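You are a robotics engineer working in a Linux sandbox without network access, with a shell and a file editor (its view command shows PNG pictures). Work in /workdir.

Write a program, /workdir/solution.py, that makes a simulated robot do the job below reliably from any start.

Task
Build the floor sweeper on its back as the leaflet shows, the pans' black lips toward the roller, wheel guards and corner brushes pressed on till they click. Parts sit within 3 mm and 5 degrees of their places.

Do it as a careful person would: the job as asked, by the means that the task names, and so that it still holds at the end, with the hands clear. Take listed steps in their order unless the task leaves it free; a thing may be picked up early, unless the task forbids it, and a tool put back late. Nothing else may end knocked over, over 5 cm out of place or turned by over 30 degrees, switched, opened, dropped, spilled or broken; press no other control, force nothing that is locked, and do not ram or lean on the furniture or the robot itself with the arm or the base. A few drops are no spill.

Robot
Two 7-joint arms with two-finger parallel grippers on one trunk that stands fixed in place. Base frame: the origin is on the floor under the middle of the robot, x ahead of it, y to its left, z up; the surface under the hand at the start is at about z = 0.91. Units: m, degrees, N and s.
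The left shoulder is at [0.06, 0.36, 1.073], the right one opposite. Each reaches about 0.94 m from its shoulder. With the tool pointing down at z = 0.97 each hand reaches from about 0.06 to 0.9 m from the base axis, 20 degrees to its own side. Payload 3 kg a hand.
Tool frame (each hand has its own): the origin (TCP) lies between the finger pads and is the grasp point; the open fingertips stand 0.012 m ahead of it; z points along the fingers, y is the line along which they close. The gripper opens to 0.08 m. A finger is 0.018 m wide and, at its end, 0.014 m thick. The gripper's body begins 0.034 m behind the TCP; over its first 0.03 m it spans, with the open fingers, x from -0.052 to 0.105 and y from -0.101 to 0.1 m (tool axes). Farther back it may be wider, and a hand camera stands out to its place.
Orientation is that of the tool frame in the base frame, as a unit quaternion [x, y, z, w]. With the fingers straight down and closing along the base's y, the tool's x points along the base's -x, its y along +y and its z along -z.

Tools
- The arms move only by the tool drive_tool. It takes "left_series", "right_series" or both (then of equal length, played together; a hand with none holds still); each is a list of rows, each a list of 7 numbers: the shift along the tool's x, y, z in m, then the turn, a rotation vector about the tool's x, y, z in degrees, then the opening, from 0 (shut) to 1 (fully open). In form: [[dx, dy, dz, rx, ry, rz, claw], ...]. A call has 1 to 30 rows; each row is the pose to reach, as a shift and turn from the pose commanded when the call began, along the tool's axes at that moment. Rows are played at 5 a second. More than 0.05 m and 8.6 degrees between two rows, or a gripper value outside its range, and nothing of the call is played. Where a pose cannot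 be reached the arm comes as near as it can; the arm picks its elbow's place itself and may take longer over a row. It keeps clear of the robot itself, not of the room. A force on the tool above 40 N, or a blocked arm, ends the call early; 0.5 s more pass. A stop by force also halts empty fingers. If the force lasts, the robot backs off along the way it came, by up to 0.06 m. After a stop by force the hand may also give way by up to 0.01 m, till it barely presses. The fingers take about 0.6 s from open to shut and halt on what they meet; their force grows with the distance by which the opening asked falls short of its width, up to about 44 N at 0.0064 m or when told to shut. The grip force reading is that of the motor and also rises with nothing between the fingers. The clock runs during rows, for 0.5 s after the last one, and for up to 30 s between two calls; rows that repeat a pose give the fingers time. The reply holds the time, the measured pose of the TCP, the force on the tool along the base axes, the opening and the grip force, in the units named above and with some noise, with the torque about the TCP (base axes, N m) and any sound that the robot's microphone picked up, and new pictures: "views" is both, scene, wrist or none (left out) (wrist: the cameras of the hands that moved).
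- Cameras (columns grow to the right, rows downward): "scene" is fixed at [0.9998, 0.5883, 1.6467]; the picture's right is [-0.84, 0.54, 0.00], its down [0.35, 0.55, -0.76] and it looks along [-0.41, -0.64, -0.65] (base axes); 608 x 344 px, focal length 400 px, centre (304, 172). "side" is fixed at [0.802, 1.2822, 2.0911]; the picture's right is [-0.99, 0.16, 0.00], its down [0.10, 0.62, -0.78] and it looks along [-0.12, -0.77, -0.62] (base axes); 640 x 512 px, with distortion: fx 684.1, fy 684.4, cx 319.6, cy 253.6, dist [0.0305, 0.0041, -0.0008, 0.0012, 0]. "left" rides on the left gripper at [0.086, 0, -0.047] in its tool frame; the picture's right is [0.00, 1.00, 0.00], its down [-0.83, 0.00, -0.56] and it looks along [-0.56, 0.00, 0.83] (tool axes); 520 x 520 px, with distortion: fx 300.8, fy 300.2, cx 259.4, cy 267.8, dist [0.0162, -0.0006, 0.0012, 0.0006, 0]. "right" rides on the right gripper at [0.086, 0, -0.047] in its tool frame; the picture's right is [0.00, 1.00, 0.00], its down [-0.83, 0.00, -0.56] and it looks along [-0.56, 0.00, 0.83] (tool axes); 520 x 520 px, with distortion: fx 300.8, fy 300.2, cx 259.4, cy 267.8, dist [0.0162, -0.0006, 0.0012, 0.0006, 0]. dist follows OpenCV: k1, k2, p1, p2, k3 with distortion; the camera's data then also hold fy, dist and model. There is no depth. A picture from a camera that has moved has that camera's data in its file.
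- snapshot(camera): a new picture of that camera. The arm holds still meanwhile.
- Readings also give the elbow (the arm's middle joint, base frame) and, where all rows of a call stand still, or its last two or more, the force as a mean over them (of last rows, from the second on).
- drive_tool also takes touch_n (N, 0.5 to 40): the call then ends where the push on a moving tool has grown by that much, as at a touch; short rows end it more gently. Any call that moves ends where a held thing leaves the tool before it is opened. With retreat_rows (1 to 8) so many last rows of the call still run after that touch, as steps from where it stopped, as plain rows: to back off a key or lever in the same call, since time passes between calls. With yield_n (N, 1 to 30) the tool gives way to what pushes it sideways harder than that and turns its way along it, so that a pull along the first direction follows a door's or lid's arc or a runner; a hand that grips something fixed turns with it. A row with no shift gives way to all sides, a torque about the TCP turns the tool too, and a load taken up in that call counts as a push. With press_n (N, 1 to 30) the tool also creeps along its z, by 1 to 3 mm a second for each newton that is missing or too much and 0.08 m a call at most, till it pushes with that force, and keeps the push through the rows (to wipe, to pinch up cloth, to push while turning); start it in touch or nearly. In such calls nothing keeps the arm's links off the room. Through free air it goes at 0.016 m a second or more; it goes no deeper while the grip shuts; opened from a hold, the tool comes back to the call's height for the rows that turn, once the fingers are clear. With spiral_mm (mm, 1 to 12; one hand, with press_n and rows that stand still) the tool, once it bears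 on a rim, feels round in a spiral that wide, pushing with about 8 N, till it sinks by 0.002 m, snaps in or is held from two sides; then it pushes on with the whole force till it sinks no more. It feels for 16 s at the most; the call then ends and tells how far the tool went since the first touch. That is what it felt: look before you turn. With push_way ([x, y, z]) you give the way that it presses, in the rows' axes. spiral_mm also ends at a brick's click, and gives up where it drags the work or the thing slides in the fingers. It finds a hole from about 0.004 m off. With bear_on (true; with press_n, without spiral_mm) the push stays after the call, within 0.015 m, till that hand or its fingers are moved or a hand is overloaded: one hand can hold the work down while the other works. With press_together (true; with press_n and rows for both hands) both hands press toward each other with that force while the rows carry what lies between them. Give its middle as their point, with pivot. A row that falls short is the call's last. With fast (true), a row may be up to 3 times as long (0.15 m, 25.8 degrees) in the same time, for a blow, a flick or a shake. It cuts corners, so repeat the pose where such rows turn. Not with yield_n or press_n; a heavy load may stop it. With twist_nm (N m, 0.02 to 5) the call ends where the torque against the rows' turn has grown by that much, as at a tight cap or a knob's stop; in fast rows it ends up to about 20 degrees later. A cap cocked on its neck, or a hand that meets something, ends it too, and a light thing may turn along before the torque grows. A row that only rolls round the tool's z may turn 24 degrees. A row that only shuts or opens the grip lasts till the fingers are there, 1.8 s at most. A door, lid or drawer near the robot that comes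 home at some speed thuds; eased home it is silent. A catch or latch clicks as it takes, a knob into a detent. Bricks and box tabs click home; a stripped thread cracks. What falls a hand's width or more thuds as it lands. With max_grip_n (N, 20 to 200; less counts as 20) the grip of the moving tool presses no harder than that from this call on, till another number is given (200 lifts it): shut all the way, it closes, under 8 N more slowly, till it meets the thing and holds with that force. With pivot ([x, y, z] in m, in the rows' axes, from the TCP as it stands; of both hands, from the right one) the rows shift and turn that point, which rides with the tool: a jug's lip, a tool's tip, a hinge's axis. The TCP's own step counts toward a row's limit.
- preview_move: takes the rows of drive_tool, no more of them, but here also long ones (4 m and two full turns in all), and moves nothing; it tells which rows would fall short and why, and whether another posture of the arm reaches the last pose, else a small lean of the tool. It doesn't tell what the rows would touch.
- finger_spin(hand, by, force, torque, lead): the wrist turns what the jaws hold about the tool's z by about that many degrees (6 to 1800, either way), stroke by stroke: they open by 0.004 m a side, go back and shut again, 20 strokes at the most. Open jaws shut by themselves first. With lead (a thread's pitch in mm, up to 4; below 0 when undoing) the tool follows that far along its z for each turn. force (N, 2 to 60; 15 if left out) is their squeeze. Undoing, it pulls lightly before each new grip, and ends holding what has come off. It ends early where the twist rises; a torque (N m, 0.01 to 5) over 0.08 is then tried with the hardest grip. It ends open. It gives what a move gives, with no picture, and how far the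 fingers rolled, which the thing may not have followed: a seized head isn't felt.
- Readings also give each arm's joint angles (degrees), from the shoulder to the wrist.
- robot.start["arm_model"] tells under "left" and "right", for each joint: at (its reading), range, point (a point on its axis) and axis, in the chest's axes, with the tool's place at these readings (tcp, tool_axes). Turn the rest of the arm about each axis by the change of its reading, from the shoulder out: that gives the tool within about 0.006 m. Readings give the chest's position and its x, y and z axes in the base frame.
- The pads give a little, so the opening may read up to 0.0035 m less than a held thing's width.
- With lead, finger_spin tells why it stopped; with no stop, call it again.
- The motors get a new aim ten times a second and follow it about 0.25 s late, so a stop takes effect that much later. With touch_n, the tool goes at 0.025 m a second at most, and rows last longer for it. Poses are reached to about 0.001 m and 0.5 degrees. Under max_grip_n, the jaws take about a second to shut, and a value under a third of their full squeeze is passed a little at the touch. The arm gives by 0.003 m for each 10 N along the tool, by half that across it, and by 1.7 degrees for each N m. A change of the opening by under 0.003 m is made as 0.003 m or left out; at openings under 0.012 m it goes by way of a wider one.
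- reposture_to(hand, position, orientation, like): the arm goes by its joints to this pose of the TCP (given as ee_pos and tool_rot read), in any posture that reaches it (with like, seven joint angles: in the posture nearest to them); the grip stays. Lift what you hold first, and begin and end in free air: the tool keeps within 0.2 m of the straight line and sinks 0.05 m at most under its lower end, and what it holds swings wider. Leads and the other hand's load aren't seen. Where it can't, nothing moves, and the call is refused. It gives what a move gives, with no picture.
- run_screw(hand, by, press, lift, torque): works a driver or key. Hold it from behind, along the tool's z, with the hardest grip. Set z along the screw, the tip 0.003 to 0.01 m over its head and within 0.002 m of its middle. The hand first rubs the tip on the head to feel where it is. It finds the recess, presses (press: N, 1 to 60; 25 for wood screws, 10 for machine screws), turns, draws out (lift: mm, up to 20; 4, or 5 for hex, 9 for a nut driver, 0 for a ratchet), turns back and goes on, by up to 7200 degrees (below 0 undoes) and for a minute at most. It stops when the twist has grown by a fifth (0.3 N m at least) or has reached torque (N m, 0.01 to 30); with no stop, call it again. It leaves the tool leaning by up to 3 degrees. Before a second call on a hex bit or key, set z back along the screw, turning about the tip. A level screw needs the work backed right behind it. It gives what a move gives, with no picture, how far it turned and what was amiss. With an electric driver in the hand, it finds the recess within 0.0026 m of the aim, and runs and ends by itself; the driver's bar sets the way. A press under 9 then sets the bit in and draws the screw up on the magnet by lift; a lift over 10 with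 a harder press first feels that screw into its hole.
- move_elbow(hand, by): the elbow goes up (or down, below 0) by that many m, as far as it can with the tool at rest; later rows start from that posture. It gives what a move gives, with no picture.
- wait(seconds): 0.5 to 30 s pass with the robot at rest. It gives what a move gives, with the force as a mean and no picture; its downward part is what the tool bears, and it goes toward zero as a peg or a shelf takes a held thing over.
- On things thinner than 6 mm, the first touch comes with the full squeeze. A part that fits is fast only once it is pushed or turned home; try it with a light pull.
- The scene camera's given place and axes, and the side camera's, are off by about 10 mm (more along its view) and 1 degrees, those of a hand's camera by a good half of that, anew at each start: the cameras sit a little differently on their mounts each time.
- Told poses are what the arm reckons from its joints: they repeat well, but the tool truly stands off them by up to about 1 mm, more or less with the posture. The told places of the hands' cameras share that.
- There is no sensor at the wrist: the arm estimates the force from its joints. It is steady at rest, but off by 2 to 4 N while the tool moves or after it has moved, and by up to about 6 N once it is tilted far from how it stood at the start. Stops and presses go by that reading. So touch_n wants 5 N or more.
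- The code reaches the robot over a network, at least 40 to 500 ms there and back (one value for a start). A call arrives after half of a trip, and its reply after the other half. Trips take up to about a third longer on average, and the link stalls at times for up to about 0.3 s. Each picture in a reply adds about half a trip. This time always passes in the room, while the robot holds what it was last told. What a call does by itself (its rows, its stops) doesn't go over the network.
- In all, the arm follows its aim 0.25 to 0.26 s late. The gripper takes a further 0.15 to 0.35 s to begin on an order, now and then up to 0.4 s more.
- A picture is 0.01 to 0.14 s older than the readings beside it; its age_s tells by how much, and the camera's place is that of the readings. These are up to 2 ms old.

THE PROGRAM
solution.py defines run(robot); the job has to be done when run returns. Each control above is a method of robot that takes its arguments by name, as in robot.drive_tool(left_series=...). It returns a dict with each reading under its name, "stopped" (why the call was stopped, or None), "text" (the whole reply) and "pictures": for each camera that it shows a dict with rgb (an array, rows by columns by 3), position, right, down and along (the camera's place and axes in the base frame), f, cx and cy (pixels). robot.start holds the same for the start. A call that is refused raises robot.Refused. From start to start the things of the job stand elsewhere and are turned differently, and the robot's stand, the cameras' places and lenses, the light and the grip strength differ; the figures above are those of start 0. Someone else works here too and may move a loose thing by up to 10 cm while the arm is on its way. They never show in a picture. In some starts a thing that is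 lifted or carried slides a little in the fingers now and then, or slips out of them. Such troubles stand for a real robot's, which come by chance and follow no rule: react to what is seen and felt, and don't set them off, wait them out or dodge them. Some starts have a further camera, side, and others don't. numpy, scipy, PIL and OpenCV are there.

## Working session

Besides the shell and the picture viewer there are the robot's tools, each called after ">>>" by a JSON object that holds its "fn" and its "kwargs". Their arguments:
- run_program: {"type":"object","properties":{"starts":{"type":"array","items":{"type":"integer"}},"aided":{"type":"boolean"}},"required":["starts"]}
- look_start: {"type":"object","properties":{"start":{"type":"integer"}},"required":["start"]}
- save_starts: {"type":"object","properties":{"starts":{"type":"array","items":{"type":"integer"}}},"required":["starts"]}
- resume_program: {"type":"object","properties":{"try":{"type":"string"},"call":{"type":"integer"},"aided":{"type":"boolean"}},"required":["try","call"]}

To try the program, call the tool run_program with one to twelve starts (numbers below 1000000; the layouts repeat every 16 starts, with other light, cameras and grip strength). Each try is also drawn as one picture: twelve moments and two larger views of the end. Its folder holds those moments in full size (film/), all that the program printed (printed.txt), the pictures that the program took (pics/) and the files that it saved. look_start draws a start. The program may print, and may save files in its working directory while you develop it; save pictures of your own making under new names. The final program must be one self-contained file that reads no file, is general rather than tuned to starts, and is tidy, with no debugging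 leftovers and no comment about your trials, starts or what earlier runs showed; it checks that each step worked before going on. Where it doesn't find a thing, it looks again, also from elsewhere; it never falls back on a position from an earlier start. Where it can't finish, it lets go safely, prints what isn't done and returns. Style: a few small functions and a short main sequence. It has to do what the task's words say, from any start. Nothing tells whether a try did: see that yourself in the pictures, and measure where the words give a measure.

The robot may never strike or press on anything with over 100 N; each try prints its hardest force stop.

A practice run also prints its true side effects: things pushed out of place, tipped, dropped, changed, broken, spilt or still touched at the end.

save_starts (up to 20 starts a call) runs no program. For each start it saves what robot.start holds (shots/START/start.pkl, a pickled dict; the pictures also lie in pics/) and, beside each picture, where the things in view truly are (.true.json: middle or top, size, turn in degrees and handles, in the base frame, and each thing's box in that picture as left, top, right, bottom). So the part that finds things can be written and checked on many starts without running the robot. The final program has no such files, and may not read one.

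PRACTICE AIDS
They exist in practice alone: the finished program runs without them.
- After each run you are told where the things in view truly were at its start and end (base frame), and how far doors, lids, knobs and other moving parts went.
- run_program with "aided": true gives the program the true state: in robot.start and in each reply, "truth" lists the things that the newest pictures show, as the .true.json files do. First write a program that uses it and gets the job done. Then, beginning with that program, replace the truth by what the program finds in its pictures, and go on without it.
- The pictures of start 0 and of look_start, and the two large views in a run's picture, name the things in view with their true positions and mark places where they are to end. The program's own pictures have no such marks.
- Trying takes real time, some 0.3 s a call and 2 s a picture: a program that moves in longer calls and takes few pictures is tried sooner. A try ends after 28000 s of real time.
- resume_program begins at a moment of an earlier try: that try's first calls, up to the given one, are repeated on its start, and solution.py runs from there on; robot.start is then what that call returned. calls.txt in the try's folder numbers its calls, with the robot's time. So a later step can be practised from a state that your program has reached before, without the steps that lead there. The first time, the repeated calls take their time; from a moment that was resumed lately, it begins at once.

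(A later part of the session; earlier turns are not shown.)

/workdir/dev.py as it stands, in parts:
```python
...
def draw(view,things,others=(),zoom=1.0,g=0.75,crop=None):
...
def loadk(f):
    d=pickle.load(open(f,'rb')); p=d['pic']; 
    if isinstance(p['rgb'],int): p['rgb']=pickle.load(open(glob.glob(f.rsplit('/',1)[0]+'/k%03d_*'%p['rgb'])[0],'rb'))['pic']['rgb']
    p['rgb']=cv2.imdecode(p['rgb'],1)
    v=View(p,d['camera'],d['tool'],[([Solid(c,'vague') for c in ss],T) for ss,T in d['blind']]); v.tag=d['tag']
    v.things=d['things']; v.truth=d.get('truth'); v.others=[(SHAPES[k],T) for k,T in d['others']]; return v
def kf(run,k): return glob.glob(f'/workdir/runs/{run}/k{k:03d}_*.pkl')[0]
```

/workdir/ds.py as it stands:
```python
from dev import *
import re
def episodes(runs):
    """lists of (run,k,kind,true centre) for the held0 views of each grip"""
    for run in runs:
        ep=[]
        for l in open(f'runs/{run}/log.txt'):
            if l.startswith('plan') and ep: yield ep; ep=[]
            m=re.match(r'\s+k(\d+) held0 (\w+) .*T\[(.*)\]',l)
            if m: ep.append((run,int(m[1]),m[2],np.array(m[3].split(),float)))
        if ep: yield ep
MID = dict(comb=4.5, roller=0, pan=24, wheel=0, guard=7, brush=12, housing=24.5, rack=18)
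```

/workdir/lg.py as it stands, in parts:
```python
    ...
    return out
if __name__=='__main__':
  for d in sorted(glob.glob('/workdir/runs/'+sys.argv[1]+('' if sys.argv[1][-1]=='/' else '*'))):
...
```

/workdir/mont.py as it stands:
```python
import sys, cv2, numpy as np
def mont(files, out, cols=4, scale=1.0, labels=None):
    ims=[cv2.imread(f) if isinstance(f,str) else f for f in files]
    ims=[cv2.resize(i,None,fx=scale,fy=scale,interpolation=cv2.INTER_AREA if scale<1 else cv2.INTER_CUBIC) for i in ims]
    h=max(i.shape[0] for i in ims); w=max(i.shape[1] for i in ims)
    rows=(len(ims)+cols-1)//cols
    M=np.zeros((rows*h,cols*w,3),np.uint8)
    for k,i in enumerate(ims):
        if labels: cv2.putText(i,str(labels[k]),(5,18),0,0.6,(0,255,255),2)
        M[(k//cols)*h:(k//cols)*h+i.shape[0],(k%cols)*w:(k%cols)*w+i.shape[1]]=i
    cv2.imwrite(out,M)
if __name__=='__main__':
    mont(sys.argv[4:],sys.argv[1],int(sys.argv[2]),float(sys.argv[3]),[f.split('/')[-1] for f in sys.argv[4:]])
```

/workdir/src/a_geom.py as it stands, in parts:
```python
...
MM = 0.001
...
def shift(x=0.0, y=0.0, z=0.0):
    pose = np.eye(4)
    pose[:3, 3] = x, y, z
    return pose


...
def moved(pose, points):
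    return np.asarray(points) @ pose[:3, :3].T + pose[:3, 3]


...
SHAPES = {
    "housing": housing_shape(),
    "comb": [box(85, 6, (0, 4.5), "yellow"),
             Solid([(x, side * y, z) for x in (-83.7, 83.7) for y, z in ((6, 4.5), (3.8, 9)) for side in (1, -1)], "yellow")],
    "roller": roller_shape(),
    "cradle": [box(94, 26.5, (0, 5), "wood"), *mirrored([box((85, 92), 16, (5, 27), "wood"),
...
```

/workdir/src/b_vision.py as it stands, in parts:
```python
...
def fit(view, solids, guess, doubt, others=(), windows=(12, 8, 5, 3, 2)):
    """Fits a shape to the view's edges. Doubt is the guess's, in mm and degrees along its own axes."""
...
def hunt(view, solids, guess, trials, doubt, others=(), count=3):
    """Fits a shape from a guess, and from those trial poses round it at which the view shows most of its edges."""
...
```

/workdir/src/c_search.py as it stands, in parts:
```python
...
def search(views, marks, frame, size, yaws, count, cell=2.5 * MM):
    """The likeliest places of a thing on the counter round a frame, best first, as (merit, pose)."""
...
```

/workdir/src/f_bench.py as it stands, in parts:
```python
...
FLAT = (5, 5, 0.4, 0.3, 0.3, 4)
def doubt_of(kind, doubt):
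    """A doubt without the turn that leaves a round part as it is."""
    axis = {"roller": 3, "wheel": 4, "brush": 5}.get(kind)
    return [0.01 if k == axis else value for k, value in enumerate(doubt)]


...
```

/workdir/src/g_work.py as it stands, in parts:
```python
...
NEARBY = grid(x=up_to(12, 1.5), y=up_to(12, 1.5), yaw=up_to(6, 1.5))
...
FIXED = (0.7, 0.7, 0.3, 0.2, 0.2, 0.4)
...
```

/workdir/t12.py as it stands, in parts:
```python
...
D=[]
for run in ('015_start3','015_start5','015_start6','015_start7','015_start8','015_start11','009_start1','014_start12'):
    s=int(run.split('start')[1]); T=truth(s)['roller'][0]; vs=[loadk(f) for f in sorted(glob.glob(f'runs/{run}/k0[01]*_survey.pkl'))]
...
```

```bash
cd /workdir; python3 lg.py 016_start0/ | head -40; python3 lg.py 016_start1/
```

```text
== 016_start0
cal right [-4.5 -2.4 -10.5 | -0.39 0.05 -0.52] [654.6 -87.0 910.0 | 0 0 -134.88] [0.2  0.35 0.21 0.12 0.21 0.21] [0.95, 0.89, 0.94, 0.93, 0.93, 0.96]
cal left [-0.2 0.1 12.0 | 0.11 0.21 -0.67] [656.2 -87.4 910.0 | 0 0 -134.45] [0.3  0.23 0.24 0.14 0.25] [0.89, 0.9, 0.89, 0.93, 0.93]
plan comb right 11.6277 [0 0.8 0.1 | 8.00 0 0] [80.0 0 17.9 | 179.32 0 -15.69] [105.5 -30.0 40.0 | 0 0 0] 0
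  k24 locate .98 [-0.7 0.7 0.2 | -0.01 0.06 -0.11] T[ 1 0 -1]
gripped comb 0.0109 43.9 [0.4 0.1 -0.9 | 0.15 -0.22 0.03]
  k25 hold .76/.83/.96 [0.1 -1.3 0 | 0.01 0.01 0.37] T[1 1 0]
  k29 hold .67/.87/.96 [-0.1 -1.6 -1.2 | 0 0 0.31] T[1 2 0]
  k31 foll .80 [-0.4 -1.9 0.2 | 0.08 0.01 -0.47] T[ 1 1 -1]
down [-0.7 0.3 -1.7 | 0.07 0.28 0.16] [-1.7, 0.3, 2.9] [0.08, -0.32, 0.2]
  k33 hold .21/.77/.74 [0 -0.7 5.4 | 0 0.01 0.58] T[ 2 1 -4]
SLID [0 -0.7 5.4 | 0 0.01 0.58]
spiral [-1.7 -0.8 -18.7 | -0.63 4.48 1.13] 0.0107
  k37 hold .04/.04/.88 [-0.5 -2.2 9.9 | 0.13 11.34 0.38] T[ 4 4 18]
SLID [-0.5 -2.2 9.9 | 0.13 11.34 0.38]
  k38 find .93/.93 [1.2 0.3 0 | -0.11 0.04 -0.03] T[-1 1 -1]
  k40 hold .93/.95/.93 [0 -0.2 0 | 0 0.01 0.17] T[ 3 4 17]
  k43 foll .72 [-1.6 -0.5 0 | -0.04 -0.06 0.03] T[ 1 2 -1]
down [-0.1 0.1 -4.4 | 0.30 -0.07 -0.06] [-0.7, -0.8, 0.1] [0.15, -0.09, 0.15]
  k44 hold .91/.95/.95 [-0.1 -0.1 0 | 0 -0.01 0.14] T[ 3 4 17]
  k47 foll .81 [0.2 0.5 0.1 | 0.08 0.07 -0.08] T[ 0 1 -1]
plan comb right 1.9262 [0 0 0 | 0 0 180.00] [0 0 13.5 | 0 180.00 0] [0 0 4.0 | 0 0 180.00] 0
  k48 locate .96 [3.6 2.5 0.2 | -0.01 0.03 -0.86] T[-1 1 -1]
plan comb right 1.9261 [0 0 0 | 0 0 180.00] [0 0 13.5 | 0 180.00 0] [0 0 4.0 | 0 0 180.00] 0
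  k49 locate .95 [-0.1 -0.3 0.2 | -0.01 0.02 -0.04] T[-1 1 -1]
gripped comb 0.011 44.2 [-0.4 -0.1 0.2 | -0.02 -0.01 -0.02]
  k50 hold .91/.73/.94 [0 0.2 0.1 | 0 0.02 0.25] T[ 0 -2 -1]
  k53 hold .91/.89/.93 [-0.2 0.2 0 | 0 0.02 0.26] T[ 1 -2 -1]
  k56 foll .80 [1.1 0 -0.1 | -0.02 0.05 0.19] T[-1 1 -1]
down [0.1 -0.2 0.4 | 0.21 0.02 -0.16] [-1.6, 0.2, 0.6] [-0.15, -0.29, 0.08]
  k57 hold .34/.32/.36 [0 0.2 0.1 | 0 0.02 0.29] T[ 0 -1 0]
  k60 foll .81 [0.3 -0.2 -0.1 | -0.01 -0.04 -0.18] T[ 0 1 -1]
  k62 seat .35/.90 [-7.9 -0.1 7.3 | -0.01 5.52 -0.21] T[ 7 0 -7]
seat comb 0.9 [ 8.3  0.4 15.5]
plan comb right 2.135 [0 0 0 | 0 0 180.00] [0 0 15.0 | 0 180.00 0] [0 0 4.0 | 0 0 180.00] 0
  k63 locate .87 [-0.4 0.1 0 | 0 -0.03 -0.02] T[ 8 0 -7]
gripped comb 0 33.8 [0.5 0.3 -0.1 | -0.01 -0.06 0.16]
TROUBLE the fingers missed the comb [-6.4 -0.3 26.3 | 179.76 -0.62 -8.70] 0.0
  k64 find .92/.92 [-0.5 -4.1 -0.1 | 0 -0.02 -0.02] T[-1 1 -1]
TROUBLE no comb is to be seen [-6.6 -115.5 171.7 | 127.32 -106.10 22.72] 0.08
== 016_start1
cal left [-3.7 2.4 -7.2 | -0.19 0.53 -0.13] [636.3 71.8 910.0 | 0 0 -133.16] [0.21 0.25 0.19 0.15 0.26 0.25 0.18] [0.93, 0.89, 0.93, 0.94, 0.92, 0.94, 0.95]
cal right [-4.1 2.5 8.7 | 0.15 -0.11 -1.09] [635.9 73.1 910.0 | 0 0 -133.16] [0.38 0.22 0.37 0.25 0.16] [0.9, 0.87, 0.94, 0.9, 0.93]
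plan comb left 5.7853 [0 0.2 0 | 0 -3.14 179.97] [-20.0 0 14.2 | -179.83 0 -7.85] [0 0 4.0 | 0 0 180.00] 0
  k25 locate .87 [0.4 -1.1 0.1 | 0 0 0.06] T[ 0 0 -1]
gripped comb 0.0112 29.0 [0 0.1 -0.9 | -0.19 -0.20 -0.03]
  k26 hold .78/.81/.86 [0.1 0 0 | 0 0.01 0.07] T[ 0 -1 0]
  k29 hold .80/.34/.87 [0.1 0 0.1 | 0 -0.02 0.18] T[1 0 0]
  k32 foll .74 [-0.3 1.1 0 | -0.06 0.03 -0.08] T[ 0 0 -1]
down [0.1 -0.7 0.2 | -0.01 0.06 0.16] [1.5, 1.0, 2.4] [-0.14, 0.18, 0.02]
  k33 hold .82/.33/.88 [0.1 -0.1 0 | 0 -0.02 0.29] T[1 0 0]
  k36 foll .72 [0.6 0.2 0.1 | -0.04 0.01 0.01] T[ 0 -1 -1]
  k37 seat .93/.93 [-0.3 -0.2 0.9 | 0.02 0.06 0.31] T[ 0 0 -1]
seat comb 0.93 [0.3 0.6 0.9]
plan roller left 14.3384 [2.0 15.5 0 | 36.79 -4.84 -14.47] [60.0 0 10.4 | 0 -165.00 0] [0 0 34.5 | 0 0 0] -15
  k39 locate .65 [3.6 -12.0 0 | 0 -0.04 -0.11] T[-3 12 0]
plan roller left 6.5342 [0 0 0 | 0 -57.11 170.70] [-15.0 0 5.5 | -180.00 0 0] [0 0 34.5 | 0 0 180.00] 0
  k40 locate .76 [-0.6 2.9 0 | 0 -0.01 0.14] T[-3 9 0]
  k41 locate .59 [-1.7 9.3 0 | 0 0.08 0.02] T[-1 0 0]
TROUBLE the roller is not where it was [-212.0 168.8 78.8 | 29.11 -162.08 -54.60] 0.0492
  k42 find .96/.96 [0.6 -1.0 -0.5 | 0.07 0.01 0.11] T[0 0 0]
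plan roller left 15.1281 [2.0 15.5 0 | -6.92 -52.56 157.08] [-60.0 0 10.4 | -178.46 0 -23.49] [0 0 34.5 | 0 0 180.00] -15
  k56 locate .72 [0.3 2.1 -0.1 | 0 -0.02 -0.10] T[-1 -2 0]
  k57 locate .71 [-0.7 -1.8 0.1 | 0 0.01 0.33] T[0 0 0]
plan roller left 16.1539 [0 0 0 | 0 -57.11 170.70] [-60.0 0 10.9 | -177.27 0 -31.26] [0 0 34.5 | 0 0 180.00] 0
  k58 locate .72 [2.3 -5.5 -0.1 | 0 -0.02 0.92] T[-1 -1 0]
plan roller left 11.305 [0 0 0 | 0 -57.11 170.70] [-60.0 0 8.4 | -179.32 0 -15.69] [0 0 34.5 | 0 0 180.00] 0
  k59 locate .64 [-0.1 0.5 0 | 0 -0.02 -0.11] T[-1 -1 0]
  k60 locate .71 [-4.8 -1.3 0.1 | 0 -0.01 0.05] T[4 0 0]
gripped roller 0.0404 28.5 [-0.5 1.2 -2.3 | -0.19 -0.08 -0.24]
  k63 hold .39/.50/.71 [0.3 0.5 -0.1 | 0 -1.19 0.17] T[1 0 0]
SLID [0.3 0.5 -0.1 | 0 -1.19 0.17]
  k65 hold .41/.87/.68 [0 0 0.4 | 0 0.03 0.22] T[ 2 0 -1]
  k67 foll .81 [-0.5 0.7 0.3 | -0.02 -0.03 -0.10] T[0 0 0]
down [0.2 -0.5 0.6 | -0.05 -0.50 0.09] [3.6, -0.4, 1.4] [-0.02, 0.42, 0.14]
  k68 hold .58/.49/.65 [0.1 0.6 0 | 0 -0.01 -0.11] T[ 1 -1 0]
  k71 find .93/.93 [0.7 -0.5 0.1 | 0.05 0.01 0.10] T[0 0 0]
  k74 seat .60/.78 [2.5 0.3 0.8 | 0 -1.56 -0.04] T[-4 1 0]
seat roller 0.78 [2.5 0.4 3.1]
plan roller left 0.8204 [0 0 0 | 0 0 0] [0 0 4.0 | 0 180.00 0] [0 0 34.5 | 0 0 0] 0
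  k75 locate .76 [-0.3 0.1 0 | 0 0.04 0.06] T[-3 1 0]
  k76 locate .64 [-10.5 0.6 0.1 | 0 0 -0.20] T[7 0 0]
plan roller left 0.8273 [0 0 0 | 0 0 0] [0 0 4.0 | 0 180.00 0] [0 0 34.5 | 0 0 0] 0
  k77 locate .70 [9.7 -0.4 0 | 0 0.03 0.20] T[-3 0 0]
plan roller left 0.8195 [0 0 0 | 0 0 0] [0 0 4.0 | 0 180.00 0] [0 0 34.5 | 0 0 0] 0
  k78 locate .78 [1.0 0 0.1 | 0 0.04 0] T[-3 0 0]
  k79 locate .62 [-10.6 0.7 0.1 | 0 -0.03 -0.26] T[7 0 0]
plan roller left 0.8263 [0 0 0 | 0 0 0] [0 0 4.0 | 0 180.00 0] [0 0 34.5 | 0 0 0] 0
  k80 locate .73 [6.1 -0.8 0.1 | 0 0.04 0.22] T[1 1 0]
plan roller left 0.8205 [0 0 0 | 0 0 0] [0 0 4.0 | 0 180.00 0] [0 0 34.5 | 0 0 0] 0
  k81 locate .80 [3.8 0.1 0 | 0 0.03 0.06] T[-3 0 -1]
  k82 locate .60 [-10.2 0.5 0 | 0 0.01 -0.16] T[ 7 0 -1]
plan roller left 0.8248 [0 0 0 | 0 0 0] [0 0 4.0 | 0 180.00 0] [0 0 34.5 | 0 0 0] 0
  k83 locate .68 [6.3 -0.7 0 | 0 0.04 0.11] T[ 1 1 -1]
plan roller left 0.8198 [0 0 0 | 0 0 0] [0 0 4.0 | 0 180.00 0] [0 0 34.5 | 0 0 0] 0
  k84 locate .63 [-1.4 0.2 0 | 0 0.05 0.05] T[ 3 0 -1]
  k85 locate .73 [-3.4 0.5 0 | 0 0.03 -0.41] T[ 6 0 -1]
gripped roller 0.0406 29.2 [0.4 0.2 0.2 | 0.04 0.02 0]
  k86 hold .57/.41/.63 [1.9 -0.4 0.1 | 0 0.07 0.25] T[-1 0 -1]
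  k89 hold .59/.28/.49 [1.9 -0.4 0.1 | 0 0.07 0.23] T[-1 1 -1]
  k92 foll .66 [-1.4 0.5 0 | -0.07 0.03 -0.07] T[ 1 0 -1]
down [0.3 -0.1 1.1 | 0.18 -0.12 0.21] [2.2, 1.6, 0.9] [-0.23, 0.36, 0.06]
  k93 hold .57/.38/.44 [1.5 -0.1 0 | 0 0.05 0.45] T[-1 0 -1]
  k96 find .95/.95 [2.2 -0.8 -0.1 | 0.05 0 0.38] T[0 1 0]
  k98 seat .56/.66 [0.6 0.3 0.4 | 0 -0.01 0.16] T[0 0 0]
seat roller 0.56 [0.6 0.6 0.4]
plan pan left 0.9635 [0 0 0 | 0 0 0] [0 0 49.5 | 0 180.00 0] [0 58.5 4.0 | 0 0 0] 0
  k100 locate .96 [-0.1 0.4 0.2 | -0.02 -0.16 -0.01] T[0 0 0]
gripped pan 0.0072 29.2 [0.4 0.5 -0.8 | -0.21 -0.19 0.02]
  k101 hold .77/.78/.78 [-1.1 -0.3 -0.1 | 0.01 0.12 0.14] T[0 0 1]
  k104 hold .73/.54/.62 [-2.1 -0.4 0.1 | 0.02 -0.05 0.10] T[1 0 0]
  k107 foll .85 [0.4 0.4 0.2 | -0.04 -0.10 -0.01] T[ 0 0 -1]
down [0.5 0.6 -0.2 | 0.07 -0.02 0.09] [2.7, 0.3, 1.4] [-0.09, 0.43, 0.12]
  k108 hold .47/.50/.58 [-0.9 0.5 0 | -0.01 -0.08 0.12] T[-1 0 0]
  k111 foll .89 [1.1 0.3 -0.1 | 0 0.07 -0.01] T[-1 0 0]
  k112 seat .76/.76 [-1.3 0.1 0.8 | 0.22 0.52 0.09] T[ 0 0 -1]
seat pan 0.76 [1.3 0.3 1.6]
plan pan left 0.8523 [0 0 0 | 0 0 0] [0 0 49.5 | -180.00 0 0] [0 -58.5 4.0 | 0 0 180.00] 0
  k114 locate .90 [-0.3 -0.7 0.1 | 0.02 0.26 -0.16] T[0 0 0]
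gripped pan 0.0072 28.9 [0.1 0.7 0 | -0.15 -0.04 0.11]
  k115 hold .83/.82/.81 [1.0 -0.2 0 | 0 -0.10 0.21] T[0 0 0]
  k118 hold .64/.70/.69 [1.9 -0.2 0.1 | 0 0.02 0.31] T[-1 1 1]
  k121 foll .78 [-0.7 -0.3 0 | 0.04 0.09 -0.09] T[-1 0 0]
down [-0.1 0 -0.4 | -0.19 0.27 0.45] [0.0, 0.8, 0.2] [-0.06, -0.08, 0.13]
  k122 hold .67/.67/.74 [0.8 -0.1 0.4 | -0.01 -0.07 0.16] T[0 0 0]
  k125 foll .80 [0.7 -0.8 0.2 | 0.07 -0.03 0.08] T[-1 0 -1]
  k126 seat .91/.91 [1.0 0.2 0.6 | 0.09 -0.15 0.39] T[ 0 0 -1]
seat pan 0.91 [1.  0.7 0.8]
plan wheel left 0.5535 [0 0 0 | 0 0 0] [0 0 22.0 | -180.00 0 0] [-105.5 58.0 32.0 | 0 0 -90.00] 0
  k128 locate .87 [-1.4 0.8 0.1 | 0.01 0 0.42] T[1 0 1]
gripped wheel 0.0134 29.4 [-0.1 0.1 -0.2 | 0.02 -0.40 0.23]
  k129 hold .88/.88 [-0.1 0.1 0 | 0.01 0 0.11] T[0 0 0]
  k131 hold .83/.83 [-0.1 0 0 | 0 0 0.03] T[ 0 -1 1]
  k133 foll .94 [0.3 0.1 -0.2 | 0.03 -0.25 -0.04] T[-1 0 0]
down [0.1 -0.3 -0.2 | 0.12 -0.24 -0.21] [3.7, 1.3, 1.2] [-0.19, 0.32, 0.18]
  k134 hold .42/.49 [-0.3 -0.1 0.1 | 0 0 -0.01] T[0 0 0]
  k136 foll .87 [-0.2 0.4 0.1 | 0.12 0.04 0.08] T[-1 0 -1]
  k137 seat .63/.64 [0 -0.5 0.2 | 0.01 0 -0.06] T[0 0 0]
seat wheel 0.63 [0.5 0.  0.2]
plan wheel left 0.5628 [0 0 0 | 0 0 0] [0 0 22.0 | -180.00 0 0] [-105.5 -58.0 32.0 | 0 0 -90.00] 0
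  k139 locate .85 [-1.0 1.3 0 | 0.05 0 -0.47] T[0 0 0]
gripped wheel 0.0134 28.6 [-0.3 -0.2 -0.3 | 0.05 -0.02 -0.06]
  k140 hold .87/.87 [0.1 0 0 | -0.01 0 0.02] T[ 0 -1 0]
  k142 hold .81/.82 [0.1 -0.1 0 | 0 0 -0.02] T[0 0 1]
  k144 foll .88 [0.1 -0.8 -0.3 | 0.04 0.02 -0.16] T[-1 0 0]
down [-0.5 -0.1 -0.3 | 0.10 0.19 -0.12] [2.3, -0.6, 10.7] [0.01, 0.39, 0.1]
  k146 hold .27/.42 [0.1 -1.2 0.5 | 0 0 0] T[1 0 0]
  k147 foll .90 [-0.2 0.7 -0.2 | -0.01 0.02 0.13] T[-1 0 0]
  k148 seat .59/.61 [0.3 -0.4 0.2 | 0.08 0 0.09] T[0 0 1]
seat wheel 0.59 [0.4 0.3 0.2]
plan wheel left 0.5785 [0 0 0 | 0 0 0] [0 0 22.0 | -180.00 0 0] [105.5 58.0 32.0 | 0 0 -90.00] 0
  k150 locate .78 [-1.0 1.5 0 | 0.02 0 0.41] T[ 0 -1 0]
gripped wheel 0.0134 29.4 [-0.3 0.4 0.1 | -0.08 0.02 -0.12]
  k151 hold .88/.87 [0 0 0.1 | 0 0 -0.03] T[ 1 -1 1]
  k153 hold .78/.77 [0 0 0.1 | 0 0 0.04] T[ 0 -1 0]
  k155 foll .91 [0.5 -0.6 0.1 | 0.07 -0.03 0.10] T[-1 0 0]
down [-0.2 -0.2 -0.7 | 0.15 0.32 0.27] [1.1, 1.0, 1.2] [-0.13, 0.07, 0.01]
  k157 hold .31/.44 [0 -1.3 0.5 | 0 0 -0.04] T[0 1 0]
  k158 foll .89 [0 0.1 0.1 | 0 -0.06 0] T[-1 0 0]
  k159 seat .63/.60 [-0.3 -0.5 0 | 0.03 0 0.05] T[0 1 0]
seat wheel 0.63 [0.5 0.3 0. ]
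plan wheel left 0.5932 [0 0 0 | 0 0 0] [0 0 22.0 | -180.00 0 0] [105.5 -58.0 32.0 | 0 0 -90.00] 0
  k161 locate .85 [-0.5 1.5 0 | 0.02 0 -0.21] T[ 0 -1 0]
gripped wheel 0.0134 29.1 [-0.4 0 0.1 | 0.13 0.04 0.29]
  k163 hold .22/.88 [0 0.1 -8.3 | 0 0 0.03] T[ 0 -1 0]
SLID [0 0.1 -8.3 | 0 0 0.03]
  k164 hold .85/.88 [0 0 0 | 0 0 0.02] T[ 0 -1 0]
  k166 foll .84 [0.2 -0.4 0 | 0.01 -0.06 -0.20] T[-1 1 0]
down [-0.2 -0.1 0.3 | -0.25 0.10 0.14] [3.5, 0.9, 0.7] [-0.07, 0.49, -0.03]
  k167 hold .44/.46 [-0.1 0 0 | 0 0 -0.02] T[ 0 -1 0]
  k169 foll .86 [-0.6 -0.1 0 | -0.03 0.18 0.17] T[-1 1 0]
  k170 seat .52/.49 [0.2 -0.6 0.1 | -0.01 0 0.02] T[0 1 0]
seat wheel 0.52 [0.6 0.3 0.1]
plan guard left 1.0201 [0 0 0 | 0 0 0] [0 0 19.0 | 0 180.00 0] [-105.5 0 40.0 | 0 0 0] 0
  k172 locate 1.00 [1.4 0.8 0.4 | 0 0.20 0.05] T[-1 0 0]
gripped guard 0.0316 28.8 [0.1 0.2 0.3 | -0.09 0.03 -0.04]
  k173 hold .65/.65 [-1.1 -0.2 0 | 0.02 -0.06 -0.06] T[-1 1 0]
  k175 hold .51/.51 [-0.8 -0.1 -0.1 | 0.02 -0.02 -0.08] T[-2 0 0]
  k177 foll .68 [0.3 1.0 0 | -0.20 0.06 0.20] T[-1 0 0]
down [-0.2 1.1 1.6 | 0.07 0.27 0.20] [1.9, 1.1, 0.4] [-0.22, 0.03, 0.13]
  k178 hold .59/.60 [-1.1 0.4 0.1 | 0.07 -0.12 -0.03] T[-1 0 -1]
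  k180 foll .84 [0.2 0 0 | -0.06 0.25 -0.11] T[-1 0 0]
  k181 seat .71/.71 [-0.8 0.5 1.4 | -0.09 -0.01 0.13] T[ 0 0 -1]
seat guard 0.71 [0.9 0.5 1.5]
top [-0.5 0 -2.3 | 0.20 0.28 0.24]
      HEARD snap
pressed 22 [-0.6 0.3 -1.0 | -0.16 -0.02 0.24] [-2.5, 1.8, 21.9]
plan guard left 1.5581 [0 0 0 | 0 0 0] [0 0 19.0 | 0 180.00 0] [105.5 0 40.0 | 0 0 0] 0
  k183 locate .99 [-0.5 1.1 0.5 | -0.01 0.24 0] T[-1 0 0]
gripped guard 0.0316 29.1 [0.6 0 -0.5 | 0.06 0.08 0.17]
  k184 hold .70/.70 [-1.0 -0.1 0 | -0.03 -0.11 0.07] T[-2 0 0]
  k186 hold .58/.58 [-0.7 -0.1 -0.1 | -0.01 0 0.06] T[-1 0 0]
  k188 foll .61 [-1.0 -0.2 0.2 | 0 -0.28 -0.21] T[0 0 0]
down [0.5 0.5 1.4 | 0.10 -0.11 -0.09] [1.5, 0.6, 2.1] [0.01, 0.18, 0.13]
  k189 hold .49/.50 [-0.6 -0.5 -0.1 | -0.08 0.01 0] T[-1 0 -1]
  k191 foll .72 [-0.2 -0.3 0.1 | 0.01 0.01 0.02] T[ 0 0 -1]
  k192 seat .79/.79 [0.5 -0.2 1.6 | 0.03 0.30 -0.07] T[ 0 0 -1]
seat guard 0.79 [0.6 0.2 1.6]
top [0.4 0.5 -2.4 | -0.02 -0.16 -0.03]
      HEARD snap
pressed 22 [-0.4 0.6 -1.3 | -0.16 0.02 -0.19] [-2.4, 3.4, 22.0]
plan brush left 0.5308 [0 0 0 | 0 0 -30.00] [0 0 17.5 | -180.00 0 0] [-105.0 115.0 32.0 | 0 0 -105.00] 0
  k194 locate .81 [-3.6 2.7 0 | 0.03 0.02 -6.00] T[ 1 -1 1]
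gripped brush 0.0342 28.8 [0.6 0.6 0.1 | 0.07 0.21 0.18]
  k195 hold .67/.68 [-0.2 -0.2 0 | -0.01 0 0] T[2 0 0]
  k197 hold .69/.70 [-0.3 -0.2 0.1 | -0.01 -0.01 0] T[1 0 1]
  k199 foll .92 [0.5 0.9 0 | -0.03 -0.03 -0.14] T[ 0 -1 -1]
down [-0.6 0.1 0.2 | 0.03 0.11 -0.01] [3.6, -0.1, 2.5] [-0.06, 0.38, 0.1]
  k200 hold .52/.56 [-0.3 -0.2 0.1 | -0.01 0 0] T[2 0 1]
  k202 foll .93 [0.2 -0.3 0 | -0.01 -0.01 0.17] T[-1 0 -1]
  k203 seat .72/.71 [0.7 0.9 0.1 | 0.01 -0.02 0] T[ 0 -1 1]
seat brush 0.72 [0.7 0.9 0.1]
top [-0.3 0.1 -3.6 | 0.14 0.18 -0.32]
      HEARD snap
pressed 22 [-0.3 0.7 -2.2 | -0.23 -0.12 -0.32] [0.6, 1.3, 21.4]
plan brush left 0.5773 [0 0 0 | 0 0 -75.00] [0 0 17.5 | -180.00 0 0] [-105.0 -115.0 32.0 | 0 0 -105.00] 0
  k205 locate .84 [-2.6 3.1 0 | 0 -0.01 0] T[ 0 -2 1]
gripped brush 0.0342 28.8 [0.5 -0.7 0 | 0.19 -0.19 0.14]
  k206 hold .70/.70 [0.3 -0.1 0 | 0 0 0] T[3 0 1]
  k208 hold .65/.67 [0.2 -0.3 0 | -0.01 0 0] T[2 0 1]
  k210 foll .78 [-0.1 0.4 -0.1 | 0.01 -0.08 -0.19] T[ 0 -1 0]
down [0.4 0.8 -0.5 | -0.23 0 0.28] [2.9, -0.4, 1.9] [-0.1, 0.28, 0.22]
  k211 hold .69/.68 [-0.4 -0.1 0.1 | 0 -0.01 0] T[3 0 2]
  k213 foll .78 [-0.5 -1.4 0 | 0.28 0.01 0.68] T[0 1 0]
  k214 seat .70/.69 [0.2 2.1 0.1 | -0.03 -0.08 0] T[-1 -2 2]
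seat brush 0.7 [0.2 2.1 0.1]
top [-0.3 1.0 -3.9 | 0.09 -0.07 0.10]
      HEARD snap
pressed 22 [-0.3 0.8 -2.5 | -0.30 -0.21 0.01] [-1.5, 0.8, 21.9]
plan brush left 0.7901 [0 0 0 | 0 0 -15.00] [0 0 17.5 | -180.00 0 0] [105.0 115.0 32.0 | 0 0 -105.00] 0
  k216 locate .85 [-3.6 2.7 0 | 0.01 0.02 0] T[1 0 1]
gripped brush 0.0342 29.0 [0.1 0.5 0 | -0.19 -0.03 0.04]
  k217 hold .67/.69 [0.1 0 0 | -0.01 0 0] T[2 0 1]
  k219 hold .65/.66 [0 0 0 | -0.01 0 0] T[ 2 -1 1]
  k221 foll .92 [0.9 -0.5 0 | -0.05 0.06 -0.16] T[0 0 0]
down [0 0.3 8.3 | 0.21 -0.14 0.26] [0.2, 1.4, 1.0] [-0.18, -0.08, 0.06]
  k222 hold .64/.73 [-0.1 0.1 0 | -0.01 0 0] T[2 0 1]
spiral [-1.0 0.5 -8.8 | 0.09 0.32 0.62] 0.0268
TROUBLE the brush is not between the fingers [105.6 115.6 40.7 | -110.14 141.95 0.22] 0.0268
  k224 find .72/.61 [-0.9 -0.8 -0.1 | -0.04 0.07 0] T[0 0 0]
plan brush right 0.8593 [0 0 0 | 0 0 -45.00] [0 0 17.5 | 0 180.00 0] [105.0 -115.0 32.0 | 0 0 -90.00] 0
  k239 locate .70 [2.0 -1.0 0 | -0.02 -0.04 -4.50] T[-1 0 0]
gripped brush 0.0346 28.8 [-0.3 0 -1.8 | -0.44 0.11 -0.04]
  k240 hold .69/.70 [-0.2 0.8 0 | -0.01 0 0] T[-3 -1 0]
  k242 hold .68/.68 [-0.5 0.7 -0.1 | 0 0 0] T[-2 0 0]
  k244 foll .85 [0 -1.1 0 | 0.03 0.06 -0.71] T[0 2 0]
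down [-0.7 -0.3 10.3 | 0.02 0.16 0.23] [-0.9, 1.3, 0.7] [-0.23, -0.02, 0.14]
  k245 hold .57/.58 [-0.5 0.7 -0.1 | 0.01 -0.01 0] T[-2 0 0]
spiral [0.2 -0.1 2.3 | 0.36 -0.07 0.27] 0.0346
  k247 hold .37/.39 [-0.4 0.4 -0.1 | -0.01 -0.01 0] T[-2 0 0]
  k249 foll .75 [-0.7 -0.3 0 | 0 0 0.46] T[0 1 0]
  k250 seat .69/.70 [-0.5 -1.5 0.2 | 0.05 -0.07 0] T[0 3 2]
seat brush 0.69 [0.5 1.5 0.2]
top [-0.3 -0.3 -3.2 | 0.11 0.34 0.02]
      HEARD snap
pressed 22 [-0.4 -0.6 -2.0 | 0.16 0.02 0.02] [-3.2, -1.8, 21.1]
TROUBLE no brush is to be seen [106.0 -114.7 77.5 | 155.78 89.74 -0.04] 0.0
  k254 find .53/.57/.63/.51 [-1.7 0 0.1 | 0.01 -0.07 -0.26] T[2 1 0]
TROUBLE no brush is to be seen [-17.1 -116.5 170.7 | 138.21 -93.75 23.94] 0.0418
  k271 find .49/.40/.68/.68 [0.3 1.3 -0.1 | -0.07 0.02 0.13] T[1 0 0]
TROUBLE no brush is to be seen [147.5 141.9 169.8 | 168.72 -38.68 29.88] 0.0
  k292 find .50/.56/.57/.38/.53/.44/.65/.60 [-0.1 0.3 -0.1 | -0.07 0 0.01] T[1 0 0]
TROUBLE no brush is to be seen [148.6 141.6 170.0 | 168.52 -39.03 29.71] 0.0
  k309 find .49/.54/.62/.56 [-1.1 -1.5 0 | -0.04 0.02 0.01] T[2 1 0]
TROUBLE no brush is to be seen [-17.2 -117.0 170.5 | 138.16 -94.41 24.37] 0.0418
```

```bash
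cd /workdir && ls -l --time-style=full-iso runs/016_start{0,1}/k000* runs/016_start{0,1}/log.txt runs/016_start{0,1}/film.png | awk '{print $7,$9}'; cat > sh2.py <<'E'
from dev import *
import sys
# sh2.py cols zoom run:k[g] ...   (g: draw the guess, n: draw nothing)
cols,zoom=int(sys.argv[1]),float(sys.argv[2]); ims=[];L=[]
for a in sys.argv[3:]:
    if ':' in a: run,a=a.split(':')
    f=kf(run,int(a.rstrip('gn'))); v=loadk(f); th=[] if a[-1]=='n' else v.things if 'survey' in f else [v.things[a[-1]=='g']]
    ims.append(draw(v,[(SHAPES[k],T) for k,T in th],v.others,zoom,g=.55,crop=520 if zoom>1 and th else None)); L.append(f.split('/')[-1][:-4]+a[-1]*a[-1].isalpha())
mont(ims,'v/a.png',cols,1,L)
E
python3 sh2.py 3 1 016_start0:32 33 61 62 016_start1:39 74 76 254 292
```

```text
00:00:00.000000000 runs/016_start0/film.png
17:09:25.636438818 runs/016_start0/k000_survey.pkl
17:24:20.430702217 runs/016_start0/log.txt
00:00:00.000000000 runs/016_start1/film.png
17:09:41.294697572 runs/016_start1/k000_survey.pkl
17:39:07.570702217 runs/016_start1/log.txt
```

View /workdir/v/a.png

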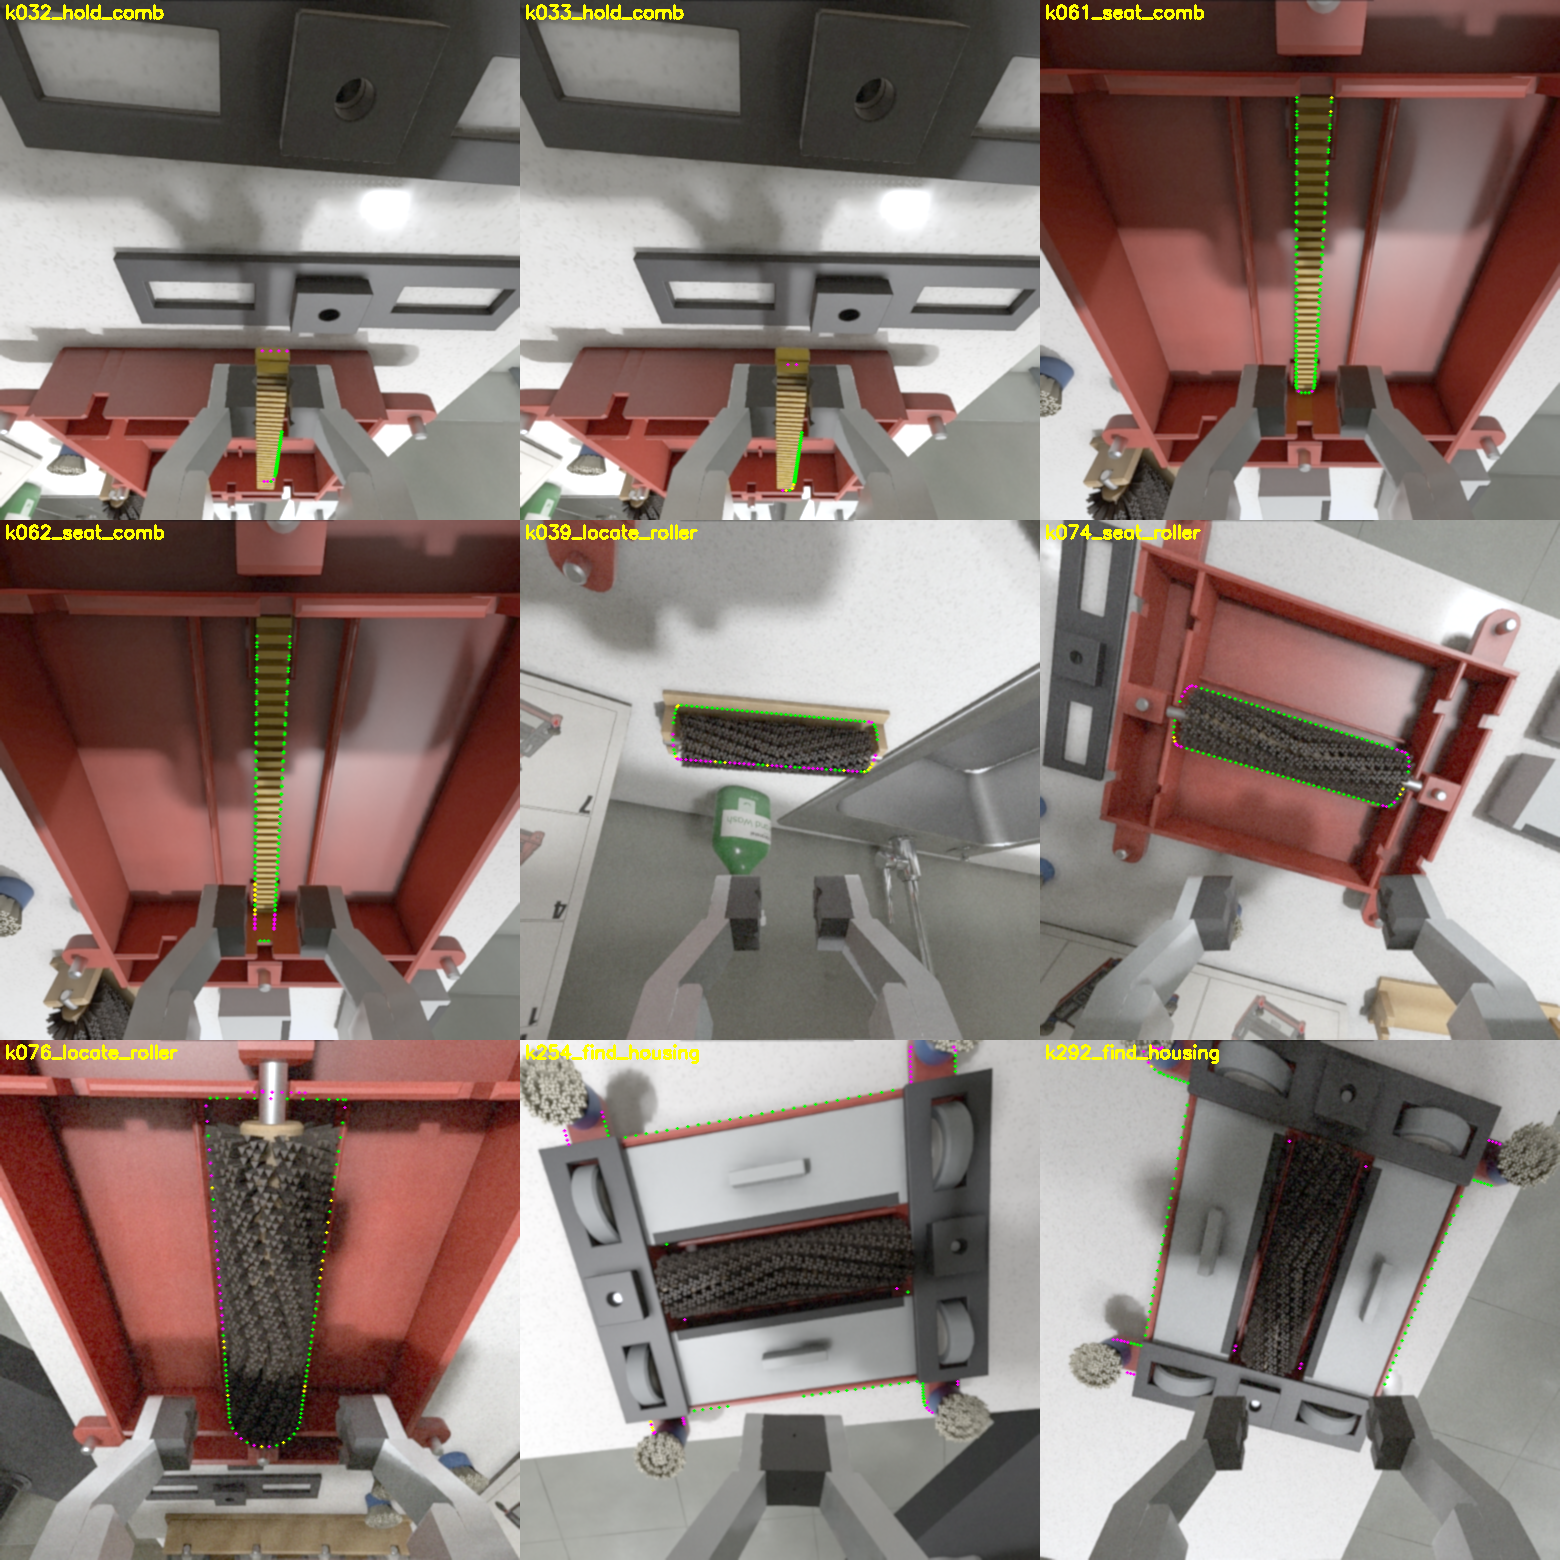

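```bash
cd /workdir && ls -l --time-style=full-iso runs/015_start*/k000* runs/015_start*/log.txt | awk '{print substr($7,1,8),$9}'; grep -h "" runs/015_start3/calls.txt | tail -2; cp src/b_vision.py b_old.py; cp src/a_geom.py a_old.py
cat > t13.py <<'E'
# replays logged fits (with truth) through the current vision code
from dev import *
import sys,re,collections
from ds import MID
from multiprocessing import Pool
def items(runs):
    for run in runs:
        prev=None
        for l in open(f'runs/{run}/log.txt'):
            m=re.match(r'\s+k(\d+) (\w+) (\w+) .*T\[(.*)\]',l)
            if not m: continue
            tag={'pick':'locate','place':'foll','held0':'hold','after':'seat' if m[3]!='housing' else 'foll'}.get(m[2],m[2])
            if tag.startswith('held'): continue
            T=np.array(m[4].split(),float)
            if run.startswith('016'):
                key=(tag,m[3],int(m[1]))
                if prev and prev[:2]==key[:2] and tag!='locate' and key[2]-prev[2]<(3 if m[3] in('comb','pan','roller') and tag=='hold' else 2): continue
                prev=key
            if np.abs(T).max()<=(13 if m[3]=='roller' else 3): yield run,int(m[1]),tag,m[3],T
def job(it):
    run,k,tag,kind,T=it; rng=np.random.default_rng(k)
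    v=loadk(kf(run,k)); P=v.things[0][1]; S=SHAPES[kind]
    if kind=='roller' and tag!='hold': P=P@shift(*T[:2]*MM)
    elif kind=='roller' and abs(T).max()>3: return None
    true=moved(v.things[0][1],T*MM+(0,0,MID[kind]*MM))
    o=[(s,p) for s,p in v.others]
    a=rng.uniform(0,7); r=(3 if kind=='housing' else 1 if tag=='hold' else 8)*MM*rng.uniform(.3,1); g=P@shift(r*np.cos(a),r*np.sin(a))
    if tag=='hold' or kind=='housing': f=fit(v,S,g,doubt_of(kind,FLAT if kind=='housing' else FIXED),o)
    else: f=hunt(v,S,g,g@NEARBY,doubt_of(kind,FLAT),o)
    e=(true-moved(f.pose,(0,0,MID[kind]*MM)))@f.pose[:3,:3]*1000
    return (tag,kind),f.score,e,'%s:%d'%(run,k)
if __name__=='__main__':
    pat=sys.argv[1]; runs=['015_start3','015_start5','015_start6','015_start8','015_start11','016_start0','016_start1']
    its=[i for i in items(runs) if re.search(pat,i[2]+' '+i[3])]; c=collections.Counter(); sel=[]
    for i in its[::-1]:
        c[i[0],i[2],i[3]]+=1
        if c[i[0],i[2],i[3]]<=(5 if i[3]!='roller' else 12): sel.append(i)
    R=collections.defaultdict(list)
    for r in Pool(2).map(job,sel,4):
        if r: R[r[0]].append(r[1:])
    for k,v in sorted(R.items()):
        s=np.array([x[0] for x in v]); e=np.array([x[1] for x in v]); n=np.linalg.norm(e[:,:2],axis=1); w=np.argsort(-n)[:2]; lo=np.argsort(s)[:2]
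        print('%-6s %-7s n%2d score min %.2f p20 %.2f med %.2f rms %s'%(*k,len(v),s.min(),np.percentile(s,20),np.median(s),np.sqrt((e**2).mean(0)).round(1)[:2]),'worst',*['%.0f@%s'%(n[i],v[i][2][2:].replace('_start','.')) for i in w if n[i]>2.2],'low',*[v[i][2][2:].replace('_start','.') for i in lo if s[i]<.55])
E
export OMP_NUM_THREADS=1 OPENBLAS_NUM_THREADS=1; time python3 t13.py .
```

```text
15:34:08 runs/015_start11/k000_survey.pkl
16:03:35 runs/015_start11/log.txt
15:34:09 runs/015_start3/k000_survey.pkl
16:11:20 runs/015_start3/log.txt
15:34:22 runs/015_start5/k000_survey.pkl
16:18:40 runs/015_start5/log.txt
15:33:29 runs/015_start6/k000_survey.pkl
16:02:49 runs/015_start6/log.txt
15:34:37 runs/015_start7/k000_survey.pkl
16:23:48 runs/015_start7/log.txt
15:34:17 runs/015_start8/k000_survey.pkl
15:49:08 runs/015_start8/log.txt
450 1081.2 s drive_tool
451 1082.7 s drive_tool
find   housing n10 score min 0.47 p20 0.57 med 0.78 rms [1.5 0.8] worst 3@6.1:288 2@6.1:309 low 6.1:307 6.1:290
foll   housing n35 score min 0.47 p20 0.77 med 0.82 rms [0.9 0.9] worst 2@5.5:201 2@5.5:202 low 5.6:151
hold   brush   n27 score min 0.12 p20 0.61 med 0.67 rms [1.7 0.7] worst 3@5.6:154 3@6.1:240 low 5.6:154 6.1:247
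hold   comb    n16 score min 0.14 p20 0.44 med 0.85 rms [1.  1.2] worst 3@6.0:32 2@6.0:53 low 5.11:30 5.6:22
hold   guard   n26 score min 0.17 p20 0.55 med 0.69 rms [1.2 0.7] worst 3@5.6:127 low 5.6:127 5.6:124
hold   pan     n23 score min 0.49 p20 0.70 med 0.83 rms [0.9 0.9] worst 2@5.5:40 2@6.1:118 low 6.1:108 5.5:62
hold   roller  n16 score min 0.41 p20 0.45 med 0.57 rms [1.6 0.5] worst 3@5.6:32 3@5.3:37 low 6.1:68 6.1:64
hold   wheel   n30 score min 0.25 p20 0.72 med 0.79 rms [1.1 0.6] worst 3@5.5:135 3@5.5:128 low 6.1:156 6.1:167
locate brush   n18 score min 0.57 p20 0.72 med 0.80 rms [0.9 1. ] worst 3@5.6:143 2@5.5:204 low
locate comb    n 8 score min 0.83 p20 0.85 med 0.91 rms [0.8 0.6] worst low
locate guard   n13 score min 0.91 p20 0.98 med 1.00 rms [0.6 0.6] worst low
locate pan     n15 score min 0.69 p20 0.81 med 0.89 rms [0.9 0.8] worst 2@5.3:59 2@5.5:68 low
locate roller  n17 score min 0.51 p20 0.69 med 0.72 rms [3.5 0.5] worst 7@6.1:79 6@6.1:85 low 6.1:76
locate wheel   n27 score min 0.64 p20 0.75 med 0.81 rms [1.1 0.7] worst 3@5.5:88 3@5.5:134 low
seat   brush   n15 score min 0.50 p20 0.58 med 0.62 rms [2.  1.1] worst 3@5.6:162 3@5.8:142 low 5.11:157 5.8:132
seat   comb    n 5 score min 0.63 p20 0.73 med 0.88 rms [0.8 0.4] worst low
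seat   guard   n12 score min 0.63 p20 0.67 med 0.70 rms [0.5 0.6] worst low
seat   pan     n11 score min 0.71 p20 0.72 med 0.76 rms [1.2 1.1] worst 3@5.6:50 3@5.5:77 low
seat   roller  n 7 score min 0.45 p20 0.62 med 0.75 rms [4.6 0.5] worst 9@5.11:45 6@5.6:40 low 5.11:45
seat   wheel   n24 score min 0.44 p20 0.48 med 0.57 rms [0.7 0.8] worst 2@5.5:153 low 5.6:102 5.11:105
real	0m46.413s
user	1m26.180s
sys	0m4.430s
```

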